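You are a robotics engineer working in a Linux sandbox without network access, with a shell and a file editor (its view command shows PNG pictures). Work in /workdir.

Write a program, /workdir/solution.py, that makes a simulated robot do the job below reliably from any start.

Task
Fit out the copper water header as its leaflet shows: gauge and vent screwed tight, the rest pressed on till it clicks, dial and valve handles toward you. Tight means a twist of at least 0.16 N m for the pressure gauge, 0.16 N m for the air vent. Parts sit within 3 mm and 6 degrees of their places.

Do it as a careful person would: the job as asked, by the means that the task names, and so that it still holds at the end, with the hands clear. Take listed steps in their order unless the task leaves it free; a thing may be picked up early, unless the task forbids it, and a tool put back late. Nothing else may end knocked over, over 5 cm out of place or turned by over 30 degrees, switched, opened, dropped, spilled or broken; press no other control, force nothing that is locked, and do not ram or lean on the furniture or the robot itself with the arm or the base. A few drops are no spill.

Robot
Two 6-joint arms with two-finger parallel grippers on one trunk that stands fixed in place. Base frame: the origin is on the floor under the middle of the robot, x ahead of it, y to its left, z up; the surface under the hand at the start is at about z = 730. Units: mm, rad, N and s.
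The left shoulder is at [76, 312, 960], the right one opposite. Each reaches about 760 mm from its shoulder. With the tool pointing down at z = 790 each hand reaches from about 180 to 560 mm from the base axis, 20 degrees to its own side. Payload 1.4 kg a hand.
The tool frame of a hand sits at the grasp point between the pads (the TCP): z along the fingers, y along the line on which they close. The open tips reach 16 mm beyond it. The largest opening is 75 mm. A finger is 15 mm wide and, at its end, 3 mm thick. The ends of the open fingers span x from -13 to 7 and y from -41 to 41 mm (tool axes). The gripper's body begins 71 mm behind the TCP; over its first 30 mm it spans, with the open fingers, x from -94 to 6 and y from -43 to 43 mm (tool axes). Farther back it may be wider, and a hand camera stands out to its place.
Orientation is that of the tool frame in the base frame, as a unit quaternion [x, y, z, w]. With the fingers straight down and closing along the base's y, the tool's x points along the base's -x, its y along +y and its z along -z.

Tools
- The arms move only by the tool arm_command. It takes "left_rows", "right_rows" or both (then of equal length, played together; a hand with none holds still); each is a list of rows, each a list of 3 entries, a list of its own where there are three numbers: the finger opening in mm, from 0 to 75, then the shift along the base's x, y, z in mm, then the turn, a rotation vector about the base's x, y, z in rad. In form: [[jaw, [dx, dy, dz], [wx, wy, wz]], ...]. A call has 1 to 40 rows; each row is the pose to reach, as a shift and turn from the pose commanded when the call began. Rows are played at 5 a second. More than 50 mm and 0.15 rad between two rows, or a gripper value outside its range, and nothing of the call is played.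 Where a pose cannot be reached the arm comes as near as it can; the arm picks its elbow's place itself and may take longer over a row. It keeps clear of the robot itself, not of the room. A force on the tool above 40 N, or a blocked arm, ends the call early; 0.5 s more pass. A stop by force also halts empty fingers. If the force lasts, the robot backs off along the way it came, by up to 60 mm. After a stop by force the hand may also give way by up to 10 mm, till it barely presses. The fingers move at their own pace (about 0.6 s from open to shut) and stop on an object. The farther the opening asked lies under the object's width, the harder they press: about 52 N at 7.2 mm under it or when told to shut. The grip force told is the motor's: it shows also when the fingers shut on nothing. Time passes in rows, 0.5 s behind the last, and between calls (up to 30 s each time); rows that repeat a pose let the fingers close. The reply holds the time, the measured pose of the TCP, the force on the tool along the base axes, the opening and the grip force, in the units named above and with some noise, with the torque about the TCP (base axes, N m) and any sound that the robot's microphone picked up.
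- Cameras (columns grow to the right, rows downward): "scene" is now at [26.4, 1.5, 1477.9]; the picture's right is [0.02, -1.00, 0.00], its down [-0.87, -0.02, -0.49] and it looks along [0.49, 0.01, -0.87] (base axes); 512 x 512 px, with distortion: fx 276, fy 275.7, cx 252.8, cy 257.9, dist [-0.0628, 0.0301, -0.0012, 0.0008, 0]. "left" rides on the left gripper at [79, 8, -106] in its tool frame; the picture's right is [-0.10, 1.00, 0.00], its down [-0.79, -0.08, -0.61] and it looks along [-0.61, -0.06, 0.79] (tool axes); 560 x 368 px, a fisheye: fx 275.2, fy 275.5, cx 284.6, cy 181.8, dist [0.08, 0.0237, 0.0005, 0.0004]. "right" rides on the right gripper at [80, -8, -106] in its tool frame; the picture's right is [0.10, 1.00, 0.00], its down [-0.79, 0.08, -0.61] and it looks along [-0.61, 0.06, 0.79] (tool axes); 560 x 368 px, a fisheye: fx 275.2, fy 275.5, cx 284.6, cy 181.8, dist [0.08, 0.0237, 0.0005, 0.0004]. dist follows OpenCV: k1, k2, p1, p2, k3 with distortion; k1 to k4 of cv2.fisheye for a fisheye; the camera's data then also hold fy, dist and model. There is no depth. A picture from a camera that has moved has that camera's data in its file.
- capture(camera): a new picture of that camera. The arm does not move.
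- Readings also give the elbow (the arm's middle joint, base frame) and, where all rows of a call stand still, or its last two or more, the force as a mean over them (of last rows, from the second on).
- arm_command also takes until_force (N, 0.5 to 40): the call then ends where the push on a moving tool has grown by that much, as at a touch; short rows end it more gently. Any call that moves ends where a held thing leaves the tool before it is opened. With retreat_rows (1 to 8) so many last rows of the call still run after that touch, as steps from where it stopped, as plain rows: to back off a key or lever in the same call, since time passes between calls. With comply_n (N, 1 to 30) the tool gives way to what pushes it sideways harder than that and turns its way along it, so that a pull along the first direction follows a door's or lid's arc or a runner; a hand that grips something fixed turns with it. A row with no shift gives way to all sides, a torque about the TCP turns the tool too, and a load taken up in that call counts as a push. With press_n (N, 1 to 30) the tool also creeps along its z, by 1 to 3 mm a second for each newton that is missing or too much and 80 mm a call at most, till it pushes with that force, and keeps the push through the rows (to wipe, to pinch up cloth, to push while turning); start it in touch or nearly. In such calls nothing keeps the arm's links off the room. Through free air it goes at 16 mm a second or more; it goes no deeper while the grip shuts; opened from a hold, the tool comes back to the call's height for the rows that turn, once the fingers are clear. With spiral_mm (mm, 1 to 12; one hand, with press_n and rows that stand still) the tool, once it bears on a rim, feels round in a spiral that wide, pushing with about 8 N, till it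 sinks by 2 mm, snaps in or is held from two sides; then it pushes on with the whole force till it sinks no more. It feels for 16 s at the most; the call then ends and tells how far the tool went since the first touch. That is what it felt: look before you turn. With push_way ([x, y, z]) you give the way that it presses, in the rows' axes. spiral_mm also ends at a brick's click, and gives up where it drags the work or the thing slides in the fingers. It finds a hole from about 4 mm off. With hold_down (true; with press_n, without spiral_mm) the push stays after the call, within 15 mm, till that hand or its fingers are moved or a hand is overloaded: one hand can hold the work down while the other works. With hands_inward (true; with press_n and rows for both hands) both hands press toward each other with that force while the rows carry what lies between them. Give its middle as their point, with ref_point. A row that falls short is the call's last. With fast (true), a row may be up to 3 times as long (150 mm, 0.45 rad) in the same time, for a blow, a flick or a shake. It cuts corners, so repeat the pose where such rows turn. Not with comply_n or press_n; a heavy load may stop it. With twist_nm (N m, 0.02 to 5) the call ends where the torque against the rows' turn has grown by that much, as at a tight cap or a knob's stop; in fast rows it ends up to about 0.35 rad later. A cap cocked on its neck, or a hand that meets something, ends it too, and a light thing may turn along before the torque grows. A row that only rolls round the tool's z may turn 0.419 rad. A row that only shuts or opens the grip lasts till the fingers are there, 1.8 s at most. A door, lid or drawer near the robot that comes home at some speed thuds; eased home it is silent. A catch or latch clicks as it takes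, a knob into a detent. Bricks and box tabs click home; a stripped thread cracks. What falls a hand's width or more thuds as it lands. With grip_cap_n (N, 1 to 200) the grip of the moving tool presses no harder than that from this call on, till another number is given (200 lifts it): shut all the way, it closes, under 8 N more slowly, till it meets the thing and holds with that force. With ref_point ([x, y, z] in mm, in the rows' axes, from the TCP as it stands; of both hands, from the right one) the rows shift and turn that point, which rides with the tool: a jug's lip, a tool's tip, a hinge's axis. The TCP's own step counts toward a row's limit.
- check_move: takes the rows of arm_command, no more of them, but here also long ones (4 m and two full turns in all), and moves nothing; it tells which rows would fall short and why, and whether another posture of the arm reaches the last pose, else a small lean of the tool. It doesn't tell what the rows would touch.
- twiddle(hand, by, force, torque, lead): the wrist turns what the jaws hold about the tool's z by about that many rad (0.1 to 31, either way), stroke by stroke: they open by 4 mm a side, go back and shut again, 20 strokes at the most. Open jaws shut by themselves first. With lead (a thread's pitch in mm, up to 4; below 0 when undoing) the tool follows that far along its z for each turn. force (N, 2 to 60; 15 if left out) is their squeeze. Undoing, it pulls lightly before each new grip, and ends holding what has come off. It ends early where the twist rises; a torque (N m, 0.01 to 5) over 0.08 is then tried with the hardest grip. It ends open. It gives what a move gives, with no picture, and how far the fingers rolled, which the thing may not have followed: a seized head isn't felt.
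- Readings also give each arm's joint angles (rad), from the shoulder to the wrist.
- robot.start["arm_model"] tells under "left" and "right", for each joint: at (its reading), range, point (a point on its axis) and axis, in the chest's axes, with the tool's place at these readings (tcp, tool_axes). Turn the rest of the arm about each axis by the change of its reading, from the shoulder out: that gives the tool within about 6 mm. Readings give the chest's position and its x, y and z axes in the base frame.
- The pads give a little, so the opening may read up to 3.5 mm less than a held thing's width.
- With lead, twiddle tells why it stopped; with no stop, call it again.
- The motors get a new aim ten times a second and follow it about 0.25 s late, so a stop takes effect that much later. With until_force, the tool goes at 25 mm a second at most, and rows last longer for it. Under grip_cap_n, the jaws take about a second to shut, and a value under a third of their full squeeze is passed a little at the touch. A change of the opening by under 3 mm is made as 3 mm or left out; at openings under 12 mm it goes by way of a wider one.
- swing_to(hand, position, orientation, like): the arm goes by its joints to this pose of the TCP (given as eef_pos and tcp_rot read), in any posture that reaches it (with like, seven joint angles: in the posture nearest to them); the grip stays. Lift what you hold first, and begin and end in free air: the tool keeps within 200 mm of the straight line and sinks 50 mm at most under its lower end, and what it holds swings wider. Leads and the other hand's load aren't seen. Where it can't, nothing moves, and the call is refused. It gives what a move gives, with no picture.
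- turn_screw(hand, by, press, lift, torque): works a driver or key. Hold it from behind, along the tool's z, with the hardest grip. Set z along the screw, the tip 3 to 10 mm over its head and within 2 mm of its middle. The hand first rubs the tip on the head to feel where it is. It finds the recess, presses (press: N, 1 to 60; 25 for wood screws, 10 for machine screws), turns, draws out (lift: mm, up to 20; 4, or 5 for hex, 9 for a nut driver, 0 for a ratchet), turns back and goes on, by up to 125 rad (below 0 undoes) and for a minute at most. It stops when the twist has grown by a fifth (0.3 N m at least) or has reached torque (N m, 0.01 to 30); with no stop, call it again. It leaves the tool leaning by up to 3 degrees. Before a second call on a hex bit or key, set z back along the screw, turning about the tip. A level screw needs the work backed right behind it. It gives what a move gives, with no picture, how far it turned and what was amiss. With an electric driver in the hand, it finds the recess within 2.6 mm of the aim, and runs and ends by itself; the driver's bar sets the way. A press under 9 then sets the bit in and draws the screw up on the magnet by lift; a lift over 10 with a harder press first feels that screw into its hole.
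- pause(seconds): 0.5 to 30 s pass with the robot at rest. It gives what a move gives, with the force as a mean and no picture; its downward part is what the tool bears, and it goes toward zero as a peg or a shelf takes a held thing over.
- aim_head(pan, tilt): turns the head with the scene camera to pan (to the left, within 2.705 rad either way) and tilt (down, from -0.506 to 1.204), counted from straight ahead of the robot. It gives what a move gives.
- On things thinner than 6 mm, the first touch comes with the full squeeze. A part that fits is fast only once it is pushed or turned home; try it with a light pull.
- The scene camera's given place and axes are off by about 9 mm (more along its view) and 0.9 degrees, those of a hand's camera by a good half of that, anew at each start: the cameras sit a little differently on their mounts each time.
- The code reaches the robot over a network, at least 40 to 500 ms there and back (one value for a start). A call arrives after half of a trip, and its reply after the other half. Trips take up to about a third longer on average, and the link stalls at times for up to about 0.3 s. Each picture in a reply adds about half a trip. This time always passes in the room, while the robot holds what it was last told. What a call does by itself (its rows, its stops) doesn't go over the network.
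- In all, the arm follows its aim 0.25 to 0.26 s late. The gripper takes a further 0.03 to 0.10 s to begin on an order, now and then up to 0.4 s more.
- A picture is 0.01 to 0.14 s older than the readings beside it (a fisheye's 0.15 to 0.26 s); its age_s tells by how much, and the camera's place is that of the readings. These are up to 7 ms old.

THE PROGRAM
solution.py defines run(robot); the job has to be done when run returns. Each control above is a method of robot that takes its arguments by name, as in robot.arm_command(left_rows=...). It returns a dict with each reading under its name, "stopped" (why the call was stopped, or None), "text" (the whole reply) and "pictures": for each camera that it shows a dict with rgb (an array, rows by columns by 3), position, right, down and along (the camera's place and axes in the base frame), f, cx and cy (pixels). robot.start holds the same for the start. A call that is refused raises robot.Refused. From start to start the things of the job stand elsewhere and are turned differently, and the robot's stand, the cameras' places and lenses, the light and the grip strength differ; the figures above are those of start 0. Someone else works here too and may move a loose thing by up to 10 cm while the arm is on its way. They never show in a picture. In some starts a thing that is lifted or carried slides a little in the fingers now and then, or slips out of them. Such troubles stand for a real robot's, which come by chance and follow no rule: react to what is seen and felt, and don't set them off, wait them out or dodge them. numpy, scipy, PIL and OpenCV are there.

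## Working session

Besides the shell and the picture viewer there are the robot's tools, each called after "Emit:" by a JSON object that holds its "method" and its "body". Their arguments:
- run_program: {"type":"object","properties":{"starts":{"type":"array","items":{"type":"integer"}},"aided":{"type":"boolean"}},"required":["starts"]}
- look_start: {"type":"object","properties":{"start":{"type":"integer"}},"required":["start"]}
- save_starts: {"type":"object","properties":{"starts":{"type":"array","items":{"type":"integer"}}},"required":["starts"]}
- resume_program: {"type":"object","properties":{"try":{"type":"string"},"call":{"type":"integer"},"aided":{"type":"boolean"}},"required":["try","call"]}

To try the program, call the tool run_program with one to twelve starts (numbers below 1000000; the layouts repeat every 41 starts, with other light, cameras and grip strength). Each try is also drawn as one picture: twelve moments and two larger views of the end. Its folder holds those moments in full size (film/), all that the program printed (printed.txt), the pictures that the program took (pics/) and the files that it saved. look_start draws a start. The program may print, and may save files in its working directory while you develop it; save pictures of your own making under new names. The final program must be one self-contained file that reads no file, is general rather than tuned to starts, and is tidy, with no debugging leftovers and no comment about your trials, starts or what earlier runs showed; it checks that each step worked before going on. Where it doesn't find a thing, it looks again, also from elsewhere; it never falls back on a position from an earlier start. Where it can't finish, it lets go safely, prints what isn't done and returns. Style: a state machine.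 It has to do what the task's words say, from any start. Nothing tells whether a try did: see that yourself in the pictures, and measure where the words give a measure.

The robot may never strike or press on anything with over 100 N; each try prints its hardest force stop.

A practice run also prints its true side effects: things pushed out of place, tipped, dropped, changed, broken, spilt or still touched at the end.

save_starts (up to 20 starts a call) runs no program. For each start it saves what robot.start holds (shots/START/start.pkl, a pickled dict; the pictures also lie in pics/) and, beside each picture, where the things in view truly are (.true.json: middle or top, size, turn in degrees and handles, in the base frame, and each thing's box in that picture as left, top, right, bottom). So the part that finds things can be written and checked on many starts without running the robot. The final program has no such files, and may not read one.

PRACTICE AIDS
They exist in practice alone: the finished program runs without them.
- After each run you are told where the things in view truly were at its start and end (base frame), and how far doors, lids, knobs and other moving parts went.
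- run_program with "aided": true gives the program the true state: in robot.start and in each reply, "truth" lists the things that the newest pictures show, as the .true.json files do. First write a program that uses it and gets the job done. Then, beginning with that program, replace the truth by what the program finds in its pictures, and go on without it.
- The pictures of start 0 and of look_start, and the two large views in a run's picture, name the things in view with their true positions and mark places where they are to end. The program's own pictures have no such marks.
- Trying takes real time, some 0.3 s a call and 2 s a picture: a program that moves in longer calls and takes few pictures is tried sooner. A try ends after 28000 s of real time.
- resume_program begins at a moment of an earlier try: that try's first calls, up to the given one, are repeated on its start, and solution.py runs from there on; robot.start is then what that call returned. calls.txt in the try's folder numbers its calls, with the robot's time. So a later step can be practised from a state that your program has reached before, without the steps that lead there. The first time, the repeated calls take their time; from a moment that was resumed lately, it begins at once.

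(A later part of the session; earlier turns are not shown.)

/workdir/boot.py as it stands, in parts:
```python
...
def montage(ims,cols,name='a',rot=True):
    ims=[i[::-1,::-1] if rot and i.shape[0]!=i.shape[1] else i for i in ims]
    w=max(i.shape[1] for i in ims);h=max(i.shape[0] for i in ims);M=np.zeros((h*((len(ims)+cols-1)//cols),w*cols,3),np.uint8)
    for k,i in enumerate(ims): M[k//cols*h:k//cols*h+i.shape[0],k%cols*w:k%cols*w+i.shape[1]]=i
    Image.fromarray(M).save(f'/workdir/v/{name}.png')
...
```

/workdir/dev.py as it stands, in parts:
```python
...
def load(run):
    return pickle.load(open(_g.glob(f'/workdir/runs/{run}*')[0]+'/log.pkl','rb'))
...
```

```bash
cd /workdir && cat src/f_fitting.py src/g_kinematics.py
```

```text
# --------------------------------------------------------------------------
# Fitting shapes to pictures
# --------------------------------------------------------------------------

def lookup(maps, pixels, channels):
    """Bilinear values of maps (rows, columns, channels) at pixels."""
    h, w = maps.shape[:2]
    u, v = np.clip(pixels[..., 0], 0, w - 1.001), np.clip(pixels[..., 1], 0, h - 1.001)
    i, j = v.astype(int), u.astype(int)
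    a, b = v - i, u - j
    return ((1 - a) * ((1 - b) * maps[i, j, channels] + b * maps[i, j + 1, channels])
            + a * ((1 - b) * maps[i + 1, j, channels] + b * maps[i + 1, j + 1, channels]))


class View:
    """A picture: each pixel's share of each material, and the pose of the camera that took it."""

    def __init__(self, picture, shares, camera):
        self.lens, self.shares, self.camera = Lens(picture), shares, camera
        self._blurred = {}

    @property
    def eye(self):
        return self.camera[:3, 3]

    def pixels(self, points):
        return self.lens.pixels((points - self.eye) @ self.camera[:3, :3])

    def rays(self, pixels):
        return self.lens.rays(pixels) @ self.camera[:3, :3].T

    def on_level(self, pixels, z):
        rays = self.rays(pixels)
        return self.eye + rays * ((z - self.eye[2]) / np.minimum(rays[..., 2:], -1e-3))

    def votes(self, blur):
        """For each material, how much each pixel speaks for (+) or against (-) it; the robot hides."""
        if blur not in self._blurred:
            votes = self.shares - 0.4 * (1 - self.shares[..., ROBOT:ROBOT + 1])
            votes = cv2.GaussianBlur(votes, (0, 0), blur) if blur else votes
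            self._blurred[blur] = np.pad(votes, ((1, 1), (1, 1), (0, 0)))
        return self._blurred[blur]

    def match(self, shape, poses, step, blur=0, hidden=None):
        """For many poses of a shape, the sum of the votes over the pixels that it would cover."""
        points, normals, materials = shape.surface(step)
        T = (inv(self.camera) @ poses).astype(np.float32)
        p, n = apply(T, points).astype(np.float32), normals.astype(np.float32) @ np.swapaxes(T[:, :3, :3], 1, 2)
        d2 = (p * p).sum(-1)
        area = np.maximum(-(p * n).sum(-1), 0) * d2 ** -1.5 * (step * self.lens.focal[0]) ** 2
        at = np.clip(np.rint(self.lens.pixels(p)).astype(int) + 1, 0, self.lens.size + 1)
        votes = self.votes(blur)[at[..., 1], at[..., 0], materials]
        if hidden is not None:
            votes = np.where(d2 > hidden[at[..., 1], at[..., 0]] ** 2, np.minimum(votes, 0) * 0.1, votes)
        return (area * votes).sum(1)

    def render(self, scene, stride=1, window=None):
        """Pixels, and the depth, material and index of what the scene shows there."""
        low, high = window if window is not None else ((0, 0), self.lens.size)
        pixels = np.stack(np.meshgrid(np.arange(low[0], high[0], stride), np.arange(low[1], high[1], stride)), -1)
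        seen = cast(scene, self.eye, self.rays(pixels.reshape(-1, 2)))
        return (pixels, *(a.reshape(pixels.shape[:2]) for a in seen))

    def depths(self, scene):
        """How far behind the scene's surface a point has to lie to be hidden, for match."""
        depth = np.minimum(self.render(scene, 2)[1], 1e5).astype(np.float32) + 8
        depth = np.repeat(np.repeat(depth, 2, 0), 2, 1)[:self.lens.size[1], :self.lens.size[0]]
        return np.pad(depth, 1, constant_values=1e5)

    def agreement(self, scene, index):
        """The share of a thing's visible pixels that show its material, and their number."""
        shape, T = scene[index]
        px = self.pixels(apply(T, shape.surface(6)[0]))
        low, high = np.maximum(px.min(0) - 4, 0).astype(int), np.minimum(px.max(0) + 5, self.lens.size).astype(int)
        if (high <= low).any():
            return 0.0, 0.0
        stride = 1 + int((high - low).max() / 130)
        pixels, _, material, hit = self.render(scene, stride, (low, high))
        shares = self.shares[pixels[hit == index][:, 1], pixels[hit == index][:, 0]]
        count = (1 - shares[:, ROBOT]).sum()
        return shares[np.arange(len(shares)), material[hit == index]].sum() / (count + 1e-6), count * stride ** 2

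    def contour(self, scene, moving):
        """Where the moving things' materials should change: points, pixels, normals and the materials across."""
        points, tangents = [], []
        for shape, T in (scene[i] for i in moving):
            eye = apply(inv(T), self.eye)
            pixel = np.linalg.norm(shape.centres - eye, axis=1).mean() / self.lens.focal[0]
            p, t = shape.outline(eye, (2 + shape.radius / 150) * pixel)
            points.append(apply(T, p))
            tangents.append(t @ T[:3, :3].T)
        points, tangents = np.vstack(points), np.vstack(tangents)
        keep = self.lens.inside(self.pixels(points), 4)
        points, tangents = points[keep], tangents[keep]
        far = np.linalg.norm(points - self.eye, axis=1)
        keep = cast(scene, self.eye, unit(points - self.eye))[0] > far - 1.5
        points, tangents = points[keep], tangents[keep]
        pixels = self.pixels(points)
        normals = unit(self.pixels(points + 0.2 * tangents) - pixels)[:, ::-1] * [1, -1]
        across = pixels[:, None] + normals[:, None] * self.ACROSS[:, None]
        labels = cast(scene, self.eye, self.rays(across.reshape(-1, 2)))[1].reshape(len(points), len(self.ACROSS))
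        keep = labels[:, 2] != labels[:, 3]
        return points[keep], pixels[keep], normals[keep], labels[keep]

    ACROSS = np.array([-2.5, -1.5, -0.4, 0.4, 1.5, 2.5])

    def edges(self, scene, moving, reach):
        """Contour points with how far along their normals the picture has that edge, and how surely."""
        points, pixels, normals, labels = self.contour(scene, moving)
        steps = np.arange(-reach - 2.5, reach + 3)
        line = pixels[:, None] + normals[:, None] * steps[:, None]
        free = 1 - lookup(self.shares, line, ROBOT)
        own = np.where(labels[:, 2] >= 0, labels[:, 2], labels[:, 3])

        def share(label):
            value = lookup(self.shares, line, np.where(label >= 0, label, own)[:, None])
            return np.where(label[:, None] >= 0, value, np.clip(free - value, 0, 1))

        profile = [share(labels[:, k]) for k in range(6)]
        shifts = np.arange(-reach, reach + 1)
        both = [sum(profile[k][:, k:k + len(shifts)] for k in half) / 3 for half in ((0, 1, 2), (3, 4, 5))]
        score = both[0] * both[1] * self.lens.inside(line[:, 2:2 + len(shifts)], 2)
        best = np.argmax(score * np.exp(-0.5 * (shifts / (1.2 * reach)) ** 2), 1)
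        rows = np.arange(len(points))
        near = rows[:, None], best[:, None] + np.arange(1, 5)
        before, after = profile[2][near], profile[3][near]
        thick = (labels[:, 1] == labels[:, 2]) & (labels[:, 3] == labels[:, 4])
        ramp = before / (before + after + 1e-6)
        offset = shifts[best] + np.where(thick, ramp.sum(1) - 2, ramp[:, 1:3].sum(1) - 1)
        sure = np.clip(2 * score[rows, best] - 0.5, 0, 1) * np.where(thick, 1, 0.4)
        return points, normals, offset, sure


def refine(views, scene, moving, centre, prior, reaches=(6, 4, 3, 2, 2), anchor=None):
    """The motion that lays the moving things' contours on the pictures' edges, and its information.

    Motions are [shift, turn about centre]; prior is their information about anchor (or no motion)."""
    scene, total = list(scene), np.eye(4)
    information, anchor = prior, np.eye(4) if anchor is None else anchor
    for reach in reaches:
        J, r, w = [], [], []
        for view in views:
            points, normals, offset, sure = view.edges(scene, moving, reach)
            slope = np.stack([((view.pixels(points + 0.1 * e) - view.pixels(points)) * normals).sum(1) / 0.1
                              for e in np.eye(3)], 1)
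            J.append(np.hstack([slope, np.cross(points - centre, slope)]))
            r.append(offset)
            w.append(sure)
        J, r, w = np.vstack(J), np.concatenate(r), np.concatenate(w)
        off = total @ inv(anchor)
        off = np.concatenate([apply(off, centre) - centre, rotvec_of(off)])
        step = np.zeros(6)
        for scale in (reach, reach / 2, max(reach / 4, 0.7), max(reach / 6, 0.5)):
            weight = w / (1 + ((r - J @ step) / scale) ** 2) ** 2
            information = (J.T * weight) @ J + prior
            step = np.linalg.solve(information, (J.T * weight) @ r - prior @ off)
        motion = nudge(step[:3], step[3:], centre)
        total = motion @ total
        for i in moving:
            scene[i] = (scene[i][0], motion @ scene[i][1])
    return total, information


def stiffness(shift, turn_):
    """The information of a prior with these standard deviations."""
    return np.diag(1 / np.concatenate([np.broadcast_to(shift, 3), np.broadcast_to(turn_, 3)]) ** 2)


def climb(score, spread, count=160, rounds=5, start=None, seed=0):
    """Cross-entropy search: the parameters with the highest score(parameters, round), and that score."""
    rng, spread = np.random.default_rng(seed), np.asarray(spread, float)
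    best = mean = np.zeros(len(spread)) if start is None else np.asarray(start, float)
    shape = np.diag(spread)
    for k in range(rounds):
        tries = np.vstack([best, mean, mean + rng.normal(size=(count, len(spread))) @ shape.T])
        values = score(tries, k)
        elite = tries[np.argsort(-values)[:max(8, count // 10)]]
        best, mean = elite[0], elite.mean(0)
        shape = np.linalg.cholesky(0.8 * np.cov(elite.T) + 0.2 * shape @ shape.T + 1e-12 * np.eye(len(spread)))
    return best, values.max()
# --------------------------------------------------------------------------
# The arms: kinematics, their bulk, and paths that keep it clear of the room.
# --------------------------------------------------------------------------

SIGN = {"left": 1, "right": -1}
JOINT_LOW = np.array([-2.583, -1.536, 0.035, -1.536, 0.035, -2.059])
JOINT_HIGH = np.array([3.019, 2.059, 3.054, 1.536, 3.107, 2.059])
UPPER_ARM, FOREARM, FOREARM_KINK = 264.0, np.hypot(245, 60), np.arctan2(60, 245)
WRIST_LINK, HAND_LENGTH, HAND_OFFSET = 74.0, 166.3, 44.0
OPEN = 75.0


def shoulder(side):
    return np.array([60.0, 300.0 * SIGN[side], 960.0])


def links(side, q):
    """Frames of the six links and of the tool; q may hold many postures."""
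    s, q = SIGN[side], np.asarray(q, float)
    base = pose(shoulder(side)) @ spin(EZ, -s * q[..., 0])
    upper = base @ pose([20, 0, 0]) @ spin(EY, q[..., 1])
    fore = upper @ pose([0, 0, UPPER_ARM]) @ spin(EY, q[..., 2] - np.pi / 2)
    wrist = fore @ pose([245, 0, 60]) @ spin(EY, q[..., 3])
    swivel = wrist @ pose([WRIST_LINK, 0, 0]) @ spin(EZ, s * (q[..., 4] - np.pi / 2))
    roll = swivel @ spin(EX, -s * q[..., 5])
    tool = roll @ pose([HAND_LENGTH, 0, -HAND_OFFSET], np.array([-EZ, EY, EX]).T)
    return base, upper, fore, wrist, swivel, roll, tool


def forward(side, q):
    return links(side, q)[-1]


def inverse(side, T):
    """Postures for tool poses, and the room (rad) that each leaves to the nearest limit."""
    s = SIGN[side]
    x, y, z = T[..., :3, 0], T[..., :3, 1], T[..., :3, 2]
    w = T[..., :3, 3] - HAND_LENGTH * z - HAND_OFFSET * x - shoulder(side)
    azimuth = heading(w)
    cos, sin = np.cos(azimuth), np.sin(azimuth)
    pitch = np.arctan2(-z[..., 2], z[..., 0] * cos + z[..., 1] * sin)
    pitch = np.where(pitch < -2, pitch + 2 * np.pi, pitch)
    swivel = np.arcsin(np.clip(z[..., 1] * cos - z[..., 0] * sin, -1, 1))
    out = np.hypot(w[..., 0], w[..., 1]) - 20 - WRIST_LINK * np.cos(pitch)
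    up = w[..., 2] + WRIST_LINK * np.sin(pitch)
    span = np.hypot(out, up)
    bend = np.arccos(np.clip((span ** 2 - UPPER_ARM ** 2 - FOREARM ** 2) / (2 * UPPER_ARM * FOREARM), -1, 1))
    lean = np.arctan2(out, up) - np.arctan2(FOREARM * np.sin(bend), UPPER_ARM + FOREARM * np.cos(bend))
    top = np.stack([np.sin(pitch) * cos, np.sin(pitch) * sin, np.cos(pitch)], -1)
    roll = np.arctan2((top * y).sum(-1), -(top * x).sum(-1))
    elbow = bend + FOREARM_KINK
    q = np.stack([-s * azimuth, lean, elbow, pitch - lean - elbow + np.pi / 2, np.pi / 2 + s * swivel, -s * roll], -1)
    room = np.minimum(q - JOINT_LOW, JOINT_HIGH - q).min(-1)
    room = np.minimum(room, (UPPER_ARM + FOREARM - span) / 150)
    return q, np.minimum(room, 1.25 - np.abs(swivel))


def tool_axes(azimuth, tilt, roll=0.0):
    """The fingers lean by tilt from straight down toward azimuth; with no roll the camera is underneath."""
    down = pose(R=np.diag([-1.0, 1, -1]))
    return spin(EZ, azimuth) @ spin(EY, -np.asarray(tilt)) @ down @ spin(EZ, roll)


FINGER = np.array([[5, 0, 16], [-3, 0, 16], [5, 3, 16], [-3, 3, 16], [5, 0, -60], [5, 32, -60],
                   [-62, 0, -56], [-62, 14, -56]], float)


def finger_corners(opening, which):
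    return (FINGER + [0, opening / 2, 0]) * [1, which, 1]


def hand_balls(opening):
    """Balls (centres in the tool's frame, radii) that cover the hand."""
    balls = []
    for z in (15, 11, 6, 0, -7, -15, -24, -34, -45, -56):
        back, thick = np.interp(z, (-56, 16), (-62, -3)), np.interp(z, (-60, 0, 16), (32, 7, 3))
        for x in np.linspace(back + 1, 4, 2 + int((4 - back) / 12)):
            outer = max(thick * np.interp(x, (-62, 4), (0.5, 1)) - 1, 1)
            balls += [[x, s * (opening / 2 + y), z, 1 + (16 - z) / 30] for s in (1, -1) for y in {1, outer}]
    balls += [[x, s * (opening / 2 + 22), -62, 12] for x in (-86, -65, -45, -25, -5) for s in (1, -1)]
    balls += [[x, y, -78, 20] for x in (-80, -57, -34, -12) for y in (-28, 0, 28)]
    balls += [[-44, 0, z, 34] for z in (-110, -140, -175)]
    balls += [[x, 0, -124, 12] for x in (0, 20, 40, 60)] + [[85, y, -116, 20] for y in (-8, 8)]
    balls = np.array(balls, float)
    return balls[:, :3], balls[:, 3]


LINK_BALLS = {1: np.array([[0, 0, z, 52] for z in (130, 200, 264)], float),
              2: np.array([[x, 0, 55, 48] for x in (0, 60, 120, 180, 245)], float),
              3: np.array([[35, 0, 0, 42], [66, 0, 50, 46], [66, 0, 72, 46]], float)}


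class Room:
    """What an arm has to keep clear of: the bench and some (shape, pose) pairs."""

    REACH = 45.0

    def __init__(self, things):
        self.solids = []
        for shape, T in things:
            for solid in shape.solids:
                points = apply(T, solid.corners if isinstance(solid, Block) else solid.outline(EX * 1e4, 6)[0])
                self.solids.append((solid, inv(T).astype(np.float32), points.min(0), points.max(0)))

    def gaps(self, centres, radii):
        """The free space round balls, up to REACH."""
        points = centres.reshape(-1, 3).astype(np.float32)
        r = np.broadcast_to(radii, centres.shape[:-1]).ravel().astype(np.float32)
        gap = np.minimum(points[:, 2] - BENCH_Z - r, self.REACH)
        x, y, z = np.ascontiguousarray(points.T)
        bottom, wide = z - r - self.REACH, r + self.REACH
        for solid, back, low, high in self.solids:
            near = np.flatnonzero(bottom < high[2])
            for c, lo, hi in ((y, low[1], high[1]), (x, low[0], high[0])):
                near = near[np.abs(c[near] - np.float32((lo + hi) / 2)) < np.float32((hi - lo) / 2) + wide[near]]
            if len(near):
                gap[near] = np.minimum(gap[near], solid.distance(apply(back, points[near])) - r[near])
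        return gap.reshape(centres.shape[:-1])

    def clearance(self, side, q, opening, load=None):
        """The least gap between the room and the arm in postures q; load: balls that the hand carries."""
        frames = links(side, q)
        centres, radii = hand_balls(opening)
        if load is not None:
            centres, radii = np.vstack([centres, load[0]]), np.concatenate([radii, load[1]])
        centres = [apply(frames[-1], centres)] + [apply(frames[i], b[:, :3]) for i, b in LINK_BALLS.items()]
        radii = np.concatenate([radii] + [b[:, 3] for b in LINK_BALLS.values()])
        centres = np.concatenate(centres, -2)
        trunk = np.hypot(centres[..., 0] + 20, centres[..., 1]) - 90 - radii
        return np.minimum(self.gaps(centres, radii), trunk).min(-1)


def between(side, q0, q1, spacing):
    """Postures from q0 (left out) to q1 such that the hand goes about spacing mm from one to the next."""
    T = forward(side, np.linspace(q0, q1, 9))
    way = np.linalg.norm(np.diff(T[:, :3, 3], axis=0), axis=1).sum()
    swing = np.linalg.norm(rotvec_of(inv(T[:-1]) @ T[1:]), axis=1).sum()
    return np.linspace(q0, q1, 2 + int(max(way, 290 * swing) / spacing))[1:]


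def plan_path(side, room, q0, q1, opening, load=None, margin=22.0):
    """Postures to pass from q0 to q1, or None.  Near its ends the path may be as tight as they are."""
    ends = np.array([q0, q1])
    tight, places = room.clearance(side, ends, opening, load), forward(side, ends)

    def free(a, b):
        qs = between(side, a, b, 22)
        T = forward(side, qs)[:, None]
        away = np.linalg.norm(T[..., :3, 3] - places[:, :3, 3], axis=-1)
        away = away + 60 * np.linalg.norm(rotvec_of(inv(places) @ T), axis=-1)
        need = np.minimum((tight - 2 + 0.2 * away).min(1), margin)
        return (room.clearance(side, qs, opening, load) >= need).all()

    if free(q0, q1):
        return [q1]
    rng = np.random.default_rng(1)
    raised = [inverse(side, pose([0, 0, up]) @ places @ pose([0, 0, -back]))
              for up, back in ((50, 0), (0, 60), (60, 50), (120, 0), (100, 100), (0, 140), (180, 60))]
    near = np.vstack([q[ok > 0.02] for q, ok in raised] + [np.empty((0, 6))])
    share = rng.random((500, 1))
    wide = q0 * share + q1 * (1 - share) + rng.normal(size=(500, 6)) * [0.25, 0.35, 0.35, 0.35, 0.25, 0.3]
    wide[:, 1] -= 0.25
    back, ok = inverse(side, forward(side, wide))
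    vias = np.vstack([near, wide[(ok > 0.04) & (np.abs(back - wide).max(1) < 0.01)]])
    vias = vias[room.clearance(side, vias, opening, load) > margin]
    weight = np.array([2.0, 2.0, 1.6, 1.0, 0.8, 0.6])

    def length(a, b):
        return np.linalg.norm((a - b) * weight, axis=-1)

    starts, goals = [], []
    for via in vias[np.argsort(length(vias, q0) + length(vias, q1))][:90]:
        leaves, arrives = free(q0, via), free(via, q1)
        if leaves and arrives:
            return [via, q1]
        pairs = [(via, b) for b in goals[:4]] if leaves else [(a, via) for a in starts[:4]] if arrives else []
        for a, b in pairs:
            if free(a, b):
                return [a, b, q1]
        starts += [via] * bool(leaves)
        goals += [via] * bool(arrives)
    return None
```

```bash
cd /workdir && cat dev.py xrig.py collect.py
```

```text
"""dev loader: executes the src files into this namespace"""
import glob as _g, pickle, time, sys, os, json
for _f in sorted(_g.glob('/workdir/src/*.py')): exec(compile(open(_f).read(),_f,'exec'))
np.set_printoptions(precision=2,suppress=True,linewidth=170)
def qof(r,h): return np.delete(np.array(r[h+'_joint angles']),2)
def Tof(r,h): return pose(r[h+'_eef_pos'],Rotation.from_quat(r[h+'_tcp_rot']).as_matrix())
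def load(run):
    return pickle.load(open(_g.glob(f'/workdir/runs/{run}*')[0]+'/log.pkl','rb'))
def start_truth(s):
    T={}
    for c in ['scene','left','right']:
        for t in json.load(open(f'/workdir/shots/{s%41}/pics/000_{c}.true.json'))['things']: T[(t['name'],tuple(t['centre']))]=t
    return list(T.values())
def header_from_truth(tr):
    d={t['name']:np.array(t['centre']) for t in tr}
    u=unit(d['orange pipe']-d['blue pipe']); T=pose([*d['blue pipe'][:2],730])@spin(EZ,heading(u))
    return T@pose([95,-285,0])
from dev import *
MOUNT={h:pose([79.5,8*s,-106],Rotation.from_matrix(np.array([[-0.096*s,-0.787,-0.609],[0.9953,-0.076*s,-0.059*s],[0,-0.612,0.791]])).as_matrix()) for h,s in SIGN.items()}
PARK={h:np.array([-1.65*s*s,-0.1,1.75,1.3,np.pi/2,0])*[1,1,1,1,1,1] for h,s in SIGN.items()}
class X:
    def __init__(s,robot): s.robot=robot; s.r=robot.start; s.log=[]; s.jaw={h:min(75,s.r[h+'_grip_width']) for h in SIGN}; s.pics=[]; s.room=Room([])
    def T(s,h): return Tof(s.r,h)
    def q(s,h): return inverse(h,s.T(h))[0]
    def call(s,name,**k):
        r=getattr(s.robot,name)(**k)
        if 'time_s' in r: s.r=r
        s.log.append((name,k,{a:b for a,b in r.items() if a!='pictures'})); return r
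    def extra(s,r): return {k:v for k,v in r.items() if not k.startswith(('left_','right_','chest','head','truth','pictures','text','time_s','stopped (','stops so')) and 'joints allow' not in k and v is not None}
    def rows(s,h,Ts):
        T0=s.T(h); return [[float(s.jaw[h]),(T[:3,3]-T0[:3,3]).tolist(),rotvec_of(T[:3,:3]@T0[:3,:3].T).tolist()] for T in Ts]
    def play(s,h,Ts,**kw):
        Ts=list(Ts)
        while Ts:
            T0=s.T(h); n=min(len(Ts),40)
            big=[i for i in range(n) if np.linalg.norm(rotvec_of(Ts[i][:3,:3]@T0[:3,:3].T))>2.6]
            if big: n=big[0]
            r=s.call('arm_command',**{h+'_rows':s.rows(h,Ts[:n])},**kw); Ts=Ts[n:]
            if r['stopped']: break
        return r
    def path(s,h,q1,load=None,margin=22):
        P=plan_path(h,s.room,s.q(h),q1,s.jaw[h],load,margin)
        if P is None: return None
        qs=np.vstack([between(h,a,b,36) for a,b in zip([s.q(h)]+P[:-1],P)]+[P[-1]]*2)
        r=s.play(h,forward(h,qs))
        if s.extra(r): s.show(h,'path',forward(h,q1))
        return r
    def goto(s,h,T,**kw):
        q,ok=inverse(h,T)
        if ok<0: print('unreachable',ok,q); return None
        r=s.path(h,q,**kw)
        if r is None: print('no path')
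        return r
    def line(s,h,T,step=30,hold=1,tag='line',**kw):
        T0=s.T(h); d=T[:3,3]-T0[:3,3]; w=rotvec_of(T[:3,:3]@T0[:3,:3].T)
        n=int(max(np.linalg.norm(d)/step,np.linalg.norm(w)/0.13))+1
        r=s.play(h,[pose(T0[:3,3]+d*f,turn(w*f)@T0[:3,:3]) for f in list(np.arange(1,n+1)/n)+[1]*hold],**kw)
        if tag: s.show(h,tag,T)
        return r
    def show(s,h,tag,T=None):
        r=s.r; M=s.T(h)
        print(len(s.log),tag,h[0],M[:3,3].round(1),'' if T is None else f'err {(M-T)[:3,3].round(1)} {(rotvec_of(M[:3,:3]@T[:3,:3].T)/DEG).round(1)}','F',r[h+'_force'],'M',r[h+'_moment'],'w',r[h+'_grip_width'],r[h+'_grasp_force'],s.extra(r) or '')
    def grip(s,h,jaw,tag='grip',**kw):
        s.jaw[h]=jaw; r=s.call('arm_command',**{h+'_rows':[[jaw,[0,0,0],[0,0,0]]]*2},**kw)
        if tag: s.show(h,tag)
        return r
    def cap(s,c,tag=''):
        r=s.call('capture',camera=c); p=dict(r['pictures'][c]); p.update(cam=c,tag=tag,truth=r.get('truth'),state={k:v for k,v in s.r.items() if k not in('pictures','text','truth')}); s.pics.append(p); return p
    def save(s): pickle.dump(dict(pics=s.pics,log=s.log,start=s.robot.start),open('log.pkl','wb'))
    def setup(s):
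        """aided: park, look, build the room"""
        s.H=H=header_from_truth(s.robot.start['truth'])
        s.room=Room([(HEADER,H),(TIMBER,H),(OTHER_KIT,H),(Shape([box((150,500),(-400,400),(0,265),PAPER)]),H)])
        for h in SIGN: s.path(h,PARK[h])
        s.call('aim_head',pan=float(heading(H[:3,3])),tilt=0.95)
        s.truth=s.cap('scene','survey')['truth']
        L=[t for t in s.truth if t['name']=='leaflet']
        s.things=[(HEADER,H),(TIMBER,H),(OTHER_KIT,H)]
        s.things+=[(LEAFLET,pose([*t['centre'][:2],730])@spin(EZ,(t['yaw']+90)*DEG)) for t in L] or [(Shape([box((150,500),(-400,400),(0,265),PAPER)]),H)]
        s.things+=[(pipe_shape(RED),H@pose([x,285,6])) for x in(-95,-45,5,55)]
        s.room=Room(s.things)
from xrig import *
def run(robot,N=14):
    x=X(robot); x.setup(); H=x.H
    rng=np.random.default_rng(int(robot.start['pictures']['scene']['f']*100))
    parts=[t for t in x.truth if any(k in t['name'] for k in('valve','cap','gauge','vent'))]
    print(len(parts),[t['name'] for t in x.truth if 'leaf' in t['name']])
    x.room=Room(x.things+[(Shape([Cone(0,t['foot_top_z'][1]-725,40,40,0)]),pose([*t['centre'][:2],730])) for t in parts])
    targets=[np.array(t['centre']) for t in parts]*2+[apply(H,[0,y,70]) for y in(-190,-125,-75,-25,25,75,125,190)]+[apply(H,[-20,285,70])]*2+[apply(H,[0,-275,40])]
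    for h in SIGN:
        n=0
        for it in range(3000):
            t=targets[rng.integers(len(targets))]
            az=heading(t-shoulder(h))+rng.normal()*0.5
            T=pose(t)@tool_axes(az,rng.uniform(-10,55)*DEG,rng.normal()*0.8)@pose([rng.normal()*15-15,rng.normal()*15,-rng.choice([35,50,70,100,140,180])])
            q,ok=inverse(h,T); jaw=float(rng.choice([75,60,45,26,16]))
            if ok<0.05 or x.room.clearance(h,q,75)<16: continue
            x.jaw[h]=75.
            P=plan_path(h,x.room,x.q(h),q,75)
            if P is None: continue
            x.jaw[h]=jaw
            qs=np.vstack([between(h,a,b,36) for a,b in zip([x.q(h)]+P[:-1],P)]+[P[-1]]*3)
            r=x.play(h,forward(h,qs))
            if x.extra(r): x.show(h,'path',T)
            x.cap(h); n+=1
            if n==N//2: x.cap('scene')
            if n>=N: break
        x.jaw[h]=75.; x.path(h,PARK[h])
    x.save()
```

```bash
cd /workdir && cat boot.py boot0.py bundle.py errm.py zoomfit.py pm.py; python -c "
import pickle;print(pickle.load(open('dims.pkl','rb')))" | head -30
```

```text
from xrig import *
from PIL import Image,ImageDraw
def hsv_shares(rgb):
    f=cv2.GaussianBlur(rgb,(0,0),0.7).astype(np.float32)/255
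    hsv=cv2.cvtColor(f,cv2.COLOR_RGB2HSV);h,s,v=hsv[...,0],hsv[...,1],hsv[...,2]
    wood=(h>20)&(h<55)&(s>.15)&(s<.65)&(v>.35)
    m=np.median(f[wood],0) if wood.sum()>3000 else np.array([.7,.6,.42])
    g=np.array([.70,.60,.42])/m; f=np.clip(f*(g/g.mean()*g.mean()**.5).astype(np.float32),0,1)
    hsv=cv2.cvtColor(f,cv2.COLOR_RGB2HSV);h,s,v=hsv[...,0],hsv[...,1],hsv[...,2]
    S=np.zeros(rgb.shape[:2]+(MATERIALS,),np.float32)
    cu=(h>12)&(h<32)&(s>.52)&(v>.15); S[...,COPPER]=S[...,ORANGE]=cu
    S[...,BRASS]=(h>=35)&(h<55)&(s>.74)&(v>.25)
    S[...,RED]=((h<=12)|(h>340))&(s>.5)&(v>.15); S[...,BLUE]=(h>195)&(h<245)&(s>.45)&(v>.2)
    dark=(v<.3)&(s<.45)|(v<.12); S[...,BLACK]=dark*.7; S[...,BORE]=(v<.3)*.7;S[...,ROBOT]=dark*.3
    S[...,WHITE]=S[...,PAPER]=S[...,DIAL]=(s<.2)&(v>.45)
    S[...,WOOD]=wood
    return cv2.GaussianBlur(S,(0,0),0.6)
def raw_edges(self,scene,moving,reach):
    points,pixels,normals,labels=self.contour(scene,moving)
    st=np.arange(-reach-2,reach+2.01,.25); line=pixels[:,None]+normals[:,None]*st[:,None]
    tang=normals[:,::-1]*[1,-1]
    if not len(points): return points,normals,np.zeros(0),np.zeros(0)
    c=sum(cv2.remap(self.rgb,*(line+tang[:,None]*k).astype(np.float32).transpose(2,0,1).copy(),cv2.INTER_CUBIC,borderMode=cv2.BORDER_REPLICATE) for k in(-.7,0,.7))/3
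    n=len(st); d=c[:,n//2+6:n//2+11].mean(1)-c[:,n//2-10:n//2-5].mean(1); mag=np.linalg.norm(d,axis=1)
    pr=(c*unit(d)[:,None]).sum(-1); g=(pr[:,6:]-pr[:,:-6])[:,5:-5]; s2=st[8:-8]
    b=np.clip(np.argmax(g*np.exp(-.5*(s2/(1.5*reach))**2),1),1,len(s2)-2); r=np.arange(len(b))
    a0,a1,a2=g[r,b-1],g[r,b],g[r,b+1]; den=a0-2*a1+a2
    off=s2[b]+.25*np.clip(.5*(a0-a2)/np.where(den<-1e-6,den,-1e9),-1,1)
    thick=(labels[:,1]==labels[:,2])&(labels[:,3]==labels[:,4])
    w=np.clip((a1-8)/25,0,1)*(b>1)*(b<len(s2)-2)*thick
    if self.shares is not None: w=w*(lookup(self.shares,line[:,::4],ROBOT).max(1)<.5)
    return points,normals,off,w
class RawView(View):
    def __init__(s,p,shares,camera): super().__init__(p,shares,camera); s.rgb=p['rgb'].astype(np.float32)
    edges=raw_edges
COL=dict(red=RED,blue=BLUE,white=WHITE,orange=ORANGE)
def shape_of(n):
    w=n.split()
    return valve_shape(COL[w[0]]) if w[1]=='valve' else pipe_shape(COL[w[0]]) if w[1]=='pipe' else dict(cap=cap_shape,vent=vent_shape,gauge=gauge_shape)[w[1]]()
def is_part(t): return t['name'].split()[-1] in('valve','pipe','cap','vent','gauge')
def part_poses(t):
    """the poses that fit a truth entry (yaw = heading of its local x)"""
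    k=t['name'].split()[-1]; c=np.array(t['centre']); sz=np.array(t['size'])
    mid=[0,-5,32] if k=='valve' else [0,0,sz[2]/2]
    Fix=spin(EZ,-np.pi/2)   # my x (handle, dial) = its -y
    out=[]
    if t['tilt']==0: Rs=[spin(EZ,t['yaw']*DEG)]
    else:
        Rs=[]; zr=t['foot_top_z'][1]-t['foot_top_z'][0]
        ro=np.arange(0,360,1.)*DEG; R=spin(EY,t['tilt']*DEG)@spin(EZ,ro)
        ext=np.abs(R[:,2,:3])@sz; e=np.abs(ext-zr)
        for i in range(360):
            if e[i]<1.6 and e[i]<=e[i-1] and e[i]<e[(i+1)%360]: Rs.append(spin(EZ,t['yaw']*DEG-heading(R[i,:3,0]))@R[i])
    return [pose(c)@R@pose(-np.array(mid))@Fix for R in Rs]
def overlay(rgb,view,scene,s=2,moving=None,col=(0,255,0)):
    im=cv2.resize(rgb,None,fx=s,fy=s,interpolation=cv2.INTER_CUBIC)
    px=view.contour(scene,moving if moving is not None else range(len(scene)))[1]
    q=np.rint((px+.5)*s-.5).astype(int); im[q[:,1],q[:,0]]=col; im[q[:,1],q[:,0]+1]=col
    return im
def montage(ims,cols,name='a',rot=True):
    ims=[i[::-1,::-1] if rot and i.shape[0]!=i.shape[1] else i for i in ims]
    w=max(i.shape[1] for i in ims);h=max(i.shape[0] for i in ims);M=np.zeros((h*((len(ims)+cols-1)//cols),w*cols,3),np.uint8)
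    for k,i in enumerate(ims): M[k//cols*h:k//cols*h+i.shape[0],k%cols*w:k%cols*w+i.shape[1]]=i
    Image.fromarray(M).save(f'/workdir/v/{name}.png')
def coarse_camera(v,scene,centre,sp=(4,4,4,3*DEG,3*DEG,3*DEG),count=200,rounds=7):
    C0=v.camera; sp=np.array(sp)
    def sc(P,k):
        M=pose(P[:,:3]+centre)@pose(R=turn(P[:,3:]))@pose(-centre); Mi=inv(M)
        return sum(v.match(sh,Mi@T,7,[6,4,3,2,2,1,1,1][k]) for sh,T in scene)-8*((P/sp)**2).sum(1)
    b,val=climb(sc,sp,count,rounds); v.camera=nudge(b[:3],b[3:],centre)@C0
    return val
from boot import *
run,st=sys.argv[1],int(sys.argv[2])
L=load(run);H=header_from_truth(L['start']['truth']);tr=[t for t in start_truth(st) if is_part(t)]
pics=[p for p in L['pics'] if p['cam']!='scene']
base=[(HEADER,H)]+[(shape_of(t['name']),part_poses(t)[0]) for t in tr if t['tilt']==0]
names=['header']+[t['name'] for t in tr if t['tilt']==0]+[t['name'] for t in tr if t['tilt']]
cand=[(shape_of(t['name']),np.array(part_poses(t))) for t in tr if t['tilt']];S=[0]*len(cand)
cams=[];t0=time.time()
for p in pics:
    C=stated_pose(p);v=View(p,hsv_shares(p['rgb']),C);tcp=(C@inv(MOUNT[p['cam']]))[:3,3]
    coarse_camera(v,base,tcp);cams.append(v.camera)
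    for i,(sh,Ps) in enumerate(cand): S[i]=S[i]+v.match(sh,Ps,3,2)
print(time.time()-t0,[s.round() for s in S])
scene=base+[(sh,Ps[np.argmax(s)]) for (sh,Ps),s in zip(cand,S)]
ims=[]
for i,p in enumerate(pics):
    v=View(p,hsv_shares(p['rgb']),cams[i]);tcp=(cams[i]@inv(MOUNT[p['cam']]))[:3,3]
    coarse_camera(v,scene,tcp,(3,3,3,2*DEG,2*DEG,2*DEG))
    M,I=refine([v],scene,range(len(scene)),tcp,stiffness(8,5*DEG));cams[i]=v.camera=inv(M)@v.camera
    if i%7==0: ims.append(overlay(p['rgb'],v,scene,1))
pickle.dump((cams,names,[T for s,T in scene]),open(f'boot{st}.pkl','wb'))
montage(ims,3,f'boot{st}');print(time.time()-t0)
from boot import *
from scipy.spatial import cKDTree
D=dict(v_ring=4.5,v_rr=13,v_r=13,v_b0=22,v_b1=42,v_rb=13,v_top=64,v_bore=8,v_stem=3.5,v_l0=19,v_l1=23,v_lw=4,v_lz0=16,v_lz1=48,
 c_ring=4.5,c_rr=13,c_r=13,c_ch=27,c_rt=10,c_top=30,
 a_t=9,a_tr=6,a_h=20,a_af=19,a_c0=23,a_r0=13,a_c1=60,a_b1=64,a_r1=12,a_rr=5,a_r=16,
 g_t=9,g_tr=6,g_h=20,g_af=19,g_nr=5,g_r=24,g_w=11,g_ch=1.5,g_dr=21,
 s_top=80,s_r=7.5,s_ch=1,s_c=50,s_cr=10,p_z=32,p_r=14,p_l=212,k_top=64,k_r=12,k_b=7,k_y=190,cl_y=158,cl_w=6,cl_x=18,cl_z=50,b_z=11,i_r=8,i_b=6)
if os.path.exists('dims.pkl'): D.update(pickle.load(open('dims.pkl','rb')))
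def mk(n,D):
    d=type('d',(),D);w=n.split();k=w[-1];col=COL.get(w[0])
    if k=='valve': return Shape([Cone(0,d.v_ring,d.v_rr,d.v_rr,BLACK,ends=((d.v_bore,BORE),None)),Cone(d.v_ring,d.v_b0,d.v_r,d.v_r,col),Cone(d.v_b0,d.v_b1,d.v_rb,d.v_rb,BRASS),Cone(d.v_b1,d.v_top,d.v_r,d.v_r,col,ends=(None,(d.v_bore,BORE))),Cone(12,d.v_l0+.5,d.v_stem,d.v_stem,BRASS,pose([0,0,32],frame_along(EX,EZ))),rounded_box((d.v_l0,d.v_l1),(-d.v_lw,d.v_lw),(d.v_lz0,d.v_lz1),1,col)])
    if k=='pipe': return Shape([Cone(0,90,d.i_r,d.i_r,col,ends=((d.i_b,BORE),(d.i_b,BORE)))])
    if k=='cap': return Shape([Cone(0,d.c_ring,d.c_rr,d.c_rr,BLACK,ends=((8,BORE),None)),Cone(d.c_ring,d.c_ch,d.c_r,d.c_r,BRASS),Cone(d.c_ch,d.c_top,d.c_r,d.c_rt,BRASS)])
    if k=='vent': return Shape([Cone(0,d.a_t,d.a_tr,d.a_tr,BRASS),hexagon(d.a_t,d.a_h,d.a_af,BRASS),Cone(d.a_h,d.a_c0,d.a_r0,d.a_r,BRASS),Cone(d.a_c0,d.a_c1,d.a_r,d.a_r,BRASS),Cone(d.a_c1,d.a_b1,d.a_r,d.a_r1,BRASS),Cone(d.a_b1,72,d.a_rr,d.a_rr,RED)])
    if k=='gauge':
        F=pose([0,0,51],frame_along(EX,EZ));r,w,c=d.g_r,d.g_w,d.g_ch
        return Shape([Cone(0,d.g_t,d.g_tr,d.g_tr,BRASS),hexagon(d.g_t,d.g_h,d.g_af,BRASS),Cone(d.g_h,29,d.g_nr,d.g_nr,BRASS),Cone(-w,-w+c,r-c,r,BLACK,F),Cone(-w+c,w-c,r,r,BLACK,F),Cone(w-c,w,r,r-c,BLACK,F,(None,(d.g_dr,DIAL)))])
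    s=[Cone(-d.p_l,d.p_l,d.p_r,d.p_r,COPPER,pose([0,0,d.p_z],frame_along(EY)))]
    for y in range(-125,126,50):
        F=pose([0,y,0]);r=d.s_r
        s+=[Cone(d.p_z+4,d.s_c-2,d.s_cr,d.s_cr,COPPER,F),Cone(d.s_c-2,d.s_c,d.s_cr,r,COPPER,F),Cone(d.s_c,d.s_top-d.s_ch,r,r,COPPER,F),Cone(d.s_top-d.s_ch,d.s_top,r,r-d.s_ch,COPPER,F)]
    for k in(1,-1): s+=[Cone(d.p_z+4,d.k_top,d.k_r,d.k_r,BRASS,pose([0,k*d.k_y,0]),(None,(d.k_b,BORE))),rounded_box((-d.cl_x,d.cl_x),(k*d.cl_y-d.cl_w,k*d.cl_y+d.cl_w),(d.b_z-1.5,d.cl_z),1.5,BLACK)]
    return Shape(s)
PRE=dict(valve=['v'],pipe=['i'],cap=['c'],vent=['a'],gauge=['g'],header=['s','p','k','cl','b'])
if __name__=='__main__':
  keys=list(D);runs=[]
  for st in(0,1):
    L=load(f'007_start{st}');cams,names,Ts=pickle.load(open(f'boot{st}.pkl','rb'));pics=[p for p in L['pics'] if p['cam']!='scene']
    tr=[t for t in start_truth(st) if is_part(t)];tr=[None]+[t for t in tr if t['tilt']==0]+[t for t in tr if t['tilt']]
    for p in pics: p['rob']=(hsv_shares(p['rgb'])[...,ROBOT]>.2)
    runs.append(dict(pics=pics,cams=cams,names=names,Ts=Ts,tr=tr,st=st,H=header_from_truth(L['start']['truth'])))
  for reach in eval(sys.argv[1]):
    N=len(keys)+sum(6*(len(r['Ts'])+len(r['cams'])) for r in runs);A=np.zeros((N,N));b=np.zeros(N);o=len(keys);tot=[]
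    for r in runs:
        shapes=[mk(n,D) for n in r['names']];r['o']=o;oc=o+6*len(shapes);r['oc']=oc;o=oc+6*len(r['cams'])
        alt={n:[(keys.index(k),mk(n,{**D,k:D[k]+.3})) for k in keys if k.split('_')[0] in PRE[n.split()[-1]]] for n in set(r['names'])}
        scene=list(zip(shapes,r['Ts']))+[(TIMBER,r['H'])];r['rms']=[]
        for ci,(p,C) in enumerate(zip(r['pics'],r['cams'])):
            v=RawView(p,None,C);h=p['cam'];w_=p['state'][h+'_grip_width'];tool=C@inv(MOUNT[h])
            hand=cv2.morphologyEx(p['rob'].astype(np.uint8),cv2.MORPH_CLOSE,np.ones((5,5)));n,lab=cv2.connectedComponents(hand);hand=cv2.dilate((lab==lab[355,280]).astype(np.uint8),np.ones((7,7)))
            Js=[];rs=[];ws=[]
            for k,(sh,T) in enumerate(scene[:-1]):
                if not v.lens.inside(v.pixels(apply(T,sh.centres)),-10).any(): continue
                P,nm,off,w=v.edges(scene,[k],reach)
                if len(P)<10: continue
                px=v.pixels(P).astype(int);w=w*(hand[px[:,1],px[:,0]]==0);kp=w>.05;P,nm,off,w=P[kp],nm[kp],off[kp],w[kp]
                if len(P)<10: continue
                sl=np.stack([((v.pixels(P+.1*e)-v.pixels(P))*nm).sum(1)/.1 for e in np.eye(3)],1);J=np.zeros((len(P),N))
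                J[:,r['o']+6*k:r['o']+6*k+6]=np.hstack([sl,np.cross(P-apply(T,sh.centre),sl)]);J[:,oc+6*ci:oc+6*ci+6]=-np.hstack([sl,np.cross(P-tool[:3,3],sl)])
                e=apply(inv(T),v.eye);Pl=apply(inv(T),P);outs=[s.outline(e,.5)[0] for s in sh.solids];own=np.array([cKDTree(q).query(Pl)[0] for q in outs])<.3
                own=own&(np.cumsum(own,0)==1)
                for ki,sh2 in alt[r['names'][k]]:
                    for si,(s1,s2) in enumerate(zip(sh.solids,sh2.solids)):
                        if not own[si].any() or (abs(s1.radius-s2.radius)<1e-9 and np.allclose(s1.centre,s2.centre) and getattr(s1,'ends',0)==getattr(s2,'ends',0) and getattr(s1,'r0',0)==getattr(s2,'r0',0) and getattr(s1,'r1',0)==getattr(s2,'r1',0)): continue
                        q=s2.outline(e,.5)[0];d=q[cKDTree(q).query(Pl[own[si]])[1]]-Pl[own[si]];J[own[si],ki]=((d@T[:3,:3].T)*sl[own[si]]).sum(1)/.3
                w=w/(1+(off/max(.6,reach/2.5))**2)**2;u=np.flatnonzero(np.abs(J).sum(0));Ju=J[:,u];A[np.ix_(u,u)]+=(Ju.T*w)@Ju;b[u]+=(Ju.T*w)@off;rs.append(off);ws.append(w)
            r['rms'].append(np.median(np.abs(np.concatenate(rs))) if rs else 9);i=oc+6*ci;A[i:i+6,i:i+6]+=stiffness(3,1.5*DEG)
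        for k,(t,T) in enumerate(zip(r['tr'],r['Ts'])):
            i=r['o']+6*k;A[i:i+6,i:i+6]+=stiffness(1,3*DEG)
            if t is None: A[i:i+6,i:i+6]+=stiffness([9,9,.001],[1e-6,1e-6,1]);continue
            c=apply(T,[5,0,32] if 'valve' in t['name'] else [0,0,t['size'][2]/2]);A[i:i+3,i:i+3]+=np.eye(3)*300;b[i:i+3]+=300*(t['centre']-c)
            if t['tilt']==0: A[i+3:i+6,i+3:i+6]+=np.eye(3)*1e9;A[i+2,i+2]+=1e6
        tot+=r['rms']
    A[:len(keys),:len(keys)]+=np.eye(len(keys))*20;x=np.linalg.solve(A,b)
    for k,dx in zip(keys,x): D[k]=round(float(D[k]+np.clip(dx*1.3,-1,1)),2)
    for r in runs:
        for k,T in enumerate(r['Ts']): d=x[r['o']+6*k:][:6];r['Ts'][k]=nudge(d[:3],d[3:],apply(T,mk(r['names'][k],D).centre))@T
        for k,C in enumerate(r['cams']): d=x[r['oc']+6*k:][:6]*1.2;r['cams'][k]=nudge(d[:3],d[3:],(C@inv(MOUNT[r['pics'][k]['cam']]))[:3,3])@C
        pickle.dump((r['cams'],r['names'],r['Ts']),open(f'boot{r["st"]}.pkl','wb'));pickle.dump(r['rms'],open(f'rms{r["st"]}.pkl','wb'))
    print(reach,np.percentile(tot,[25,50,75,90]),flush=True);pickle.dump(D,open('dims.pkl','wb'))
  print(D);print([(r['Ts'][0][:3,3],heading(r['Ts'][0][:3,0])/DEG) for r in runs])
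from boot import *
for st in(0,1):
    L=load(f'007_start{st}');cams,names,Ts=pickle.load(open(f'boot{st}.pkl','rb'));pics=[p for p in L['pics'] if p['cam']!='scene'];rms=pickle.load(open(f'rms{st}.pkl','rb'))
    for h in SIGN:
        S=[(stated_pose(p)@inv(MOUNT[h]),C@inv(MOUNT[h]),qof(p['state'],h)) for p,C,r in zip(pics,cams,rms) if p['cam']==h and r<.45]
        R=np.array([a for a,b,c in S]);T=np.array([b for a,b,c in S]);Q=inverse(h,R)[0]
        E=inv(R)@T;e=np.hstack([E[:,:3,3],rotvec_of(E)/DEG]);print(st,h,len(S),'tool-frame err mean',e.mean(0),'sd',e.std(0))
        dq=(inverse(h,T)[0]-Q)/DEG;print('   dq mean',np.median(dq,0),'sd',dq.std(0))
        if st==0 and h=='left': print(np.hstack([Q/DEG,e,dq])[:14].round(1))
from bundle import *
def crops(st,kind,n=4,size=300):
    L=load(f'007_start{st}');cams,names,Ts=pickle.load(open(f'boot{st}.pkl','rb'));pics=[p for p in L['pics'] if p['cam']!='scene']
    scene=[(mk(nm,D),T) for nm,T in zip(names,Ts)];c=[]
    for p,C in zip(pics,cams):
        v=View(p,None,C)
        for k,nm in enumerate(names):
            if kind in nm:
                P=apply(Ts[k],scene[k][0].centre);px=v.pixels(P)
                if v.lens.inside(px,35) and px[1]<150: c.append((np.linalg.norm(P-v.eye),p,v,k,px))
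    out=[]
    for d,p,v,k,px in sorted(c,key=lambda a:a[0])[:n]:
        w=int(275*44/d);s=size/(2*w);M=np.array([[s,0,size/2-px[0]*s],[0,s,size/2-px[1]*s]]);im=cv2.warpAffine(p['rgb'],M,(size,size),flags=cv2.INTER_CUBIC)
        q=np.rint(v.contour(scene,[k])[1]@M[:,:2].T+M[:,2]).astype(int).clip(0,size-2);im[q[:,1],q[:,0]]=im[q[:,1]+1,q[:,0]]=im[q[:,1],q[:,0]+1]=(0,255,0);out.append(im[::-1,::-1])
    return out
ims=crops(0,'valve',3)+crops(1,'valve',3)+crops(0,'vent',3)+crops(1,'vent',3)+crops(0,'gauge',3)+crops(1,'gauge',3)
montage(ims,6)
import sys,pickle,glob
from PIL import Image,ImageDraw
# pm.py run cols scale [indices]   montage of the pictures in log.pkl (hand pictures turned by 180 deg)
run=glob.glob(f'/workdir/runs/{sys.argv[1]}*')[0]
P=pickle.load(open(run+'/log.pkl','rb'))['pics']
if len(sys.argv)==2:
    print([(i,p['cam'],p['tag']) for i,p in enumerate(P)]); sys.exit()
cols,s=int(sys.argv[2]),float(sys.argv[3]); crop=None; idx=[]
for a in sys.argv[4:]:
    if ',' in a: crop=tuple(map(int,a.split(',')))
    elif '-' in a[1:]: idx+=list(range(int(a.split('-')[0]),int(a.split('-')[1])+1))
    else: idx.append(int(a))
ims=[]
for i in idx or range(len(P)):
    if i>=len(P): continue
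    im=Image.fromarray(P[i]['rgb'])
    if im.size==(560,368): im=im.rotate(180)
    if crop: im=im.crop(crop)
    im=im.resize((int(im.width*s),int(im.height*s)),Image.LANCZOS)
    ImageDraw.Draw(im).text((3,3),f"{i} {P[i]['cam']} {P[i]['tag']}",fill=(255,0,255),font_size=16); ims.append(im)
w=max(i.width for i in ims);h=max(i.height for i in ims)
M=Image.new('RGB',(w*cols,h*((len(ims)+cols-1)//cols)))
for k,i in enumerate(ims): M.paste(i,(k%cols*w,k//cols*h))
M.save('/workdir/v/a.png')
{'v_ring': 5.13, 'v_rr': 12.82, 'v_r': 12.86, 'v_b0': 21.73, 'v_b1': 41.72, 'v_rb': 12.55, 'v_top': 62.98, 'v_bore': 8.13, 'v_stem': 2.87, 'v_l0': 18.13, 'v_l1': 22.83, 'v_lw': 1.07, 'v_lz0': 15.51, 'v_lz1': 47.53, 'c_ring': 4.96, 'c_rr': 13.06, 'c_r': 12.87, 'c_ch': 25.95, 'c_rt': 10.01, 'c_top': 29.24, 'a_t': 8.74, 'a_tr': 4.15, 'a_h': 20.03, 'a_af': 23.2, 'a_c0': 20.31, 'a_r0': 13.25, 'a_c1': 58.51, 'a_b1': 61.92, 'a_r1': 13.47, 'a_rr': 5.59, 'a_r': 15.77, 'g_t': 10.93, 'g_tr': 5.55, 'g_h': 23.28, 'g_af': 18.08, 'g_nr': 4.99, 'g_r': 23.76, 'g_w': 11.07, 'g_ch': 1.51, 'g_dr': 21.95, 's_top': 81.53, 's_r': 7.75, 's_ch': 1.07, 's_c': 54.46, 's_cr': 10.5, 'p_z': 33.4, 'p_r': 14.19, 'p_l': 213.52, 'k_top': 65.25, 'k_r': 11.86, 'k_b': 6.53, 'k_y': 190.0, 'cl_y': 157.98, 'cl_w': 7.32, 'cl_x': 20.18, 'cl_z': 49.88, 'b_z': 13.87, 'i_r': 7.68, 'i_b': 5.71}
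```

View /workdir/start0/pics/000_scene.png

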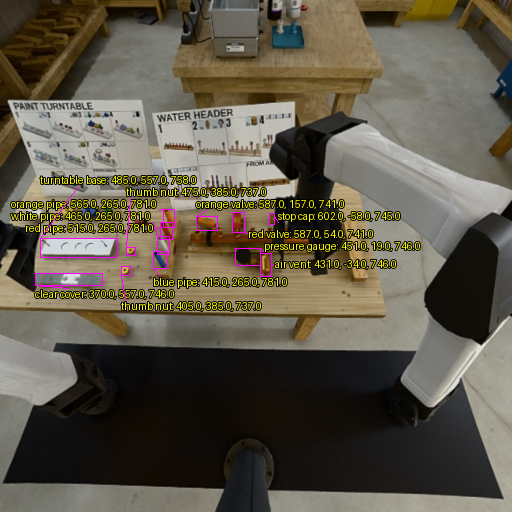

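```bash
cd /workdir && cat > t1.py <<'E'
from boot import *
L=load('007_start0')
P=[p for p in L['pics'] if p['cam']=='left']
print([(i,p['state']['left_grip_width']) for i,p in enumerate(P)])
seen={}
for p in P: seen.setdefault(round(p['state']['left_grip_width']/5),p)
ims=[cv2.resize(p['rgb'][120:368,100:460],None,fx=1.7,fy=1.7,interpolation=cv2.INTER_CUBIC) for k,p in sorted(seen.items())]
ims=[(255*(i/255.)**.6).astype(np.uint8) for i in ims]
montage(ims,3,rot=False)
print(P[0]['truth'][0])
E
python t1.py
```

```text
[(0, 60.0), (1, 16.3), (2, 16.3), (3, 16.3), (4, 45.4), (5, 60.4), (6, 16.1), (7, 45.1), (8, 60.1), (9, 75.0), (10, 60.0), (11, 60.0), (12, 75.0), (13, 45.0), (14, 75.0), (15, 60.0), (16, 16.3), (17, 45.3), (18, 16.3), (19, 60.0), (20, 60.0), (21, 45.0), (22, 45.0), (23, 25.9), (24, 25.9), (25, 60.0), (26, 75.0), (27, 60.0), (28, 75.0), (29, 45.0)]
{'name': 'red valve', 'centre': [587.0, 54.0, 741.0], 'size': [26.0, 36.0, 64.0], 'yaw': -91.0, 'tilt': 90, 'foot_top_z': [723.0, 760.0]}
```

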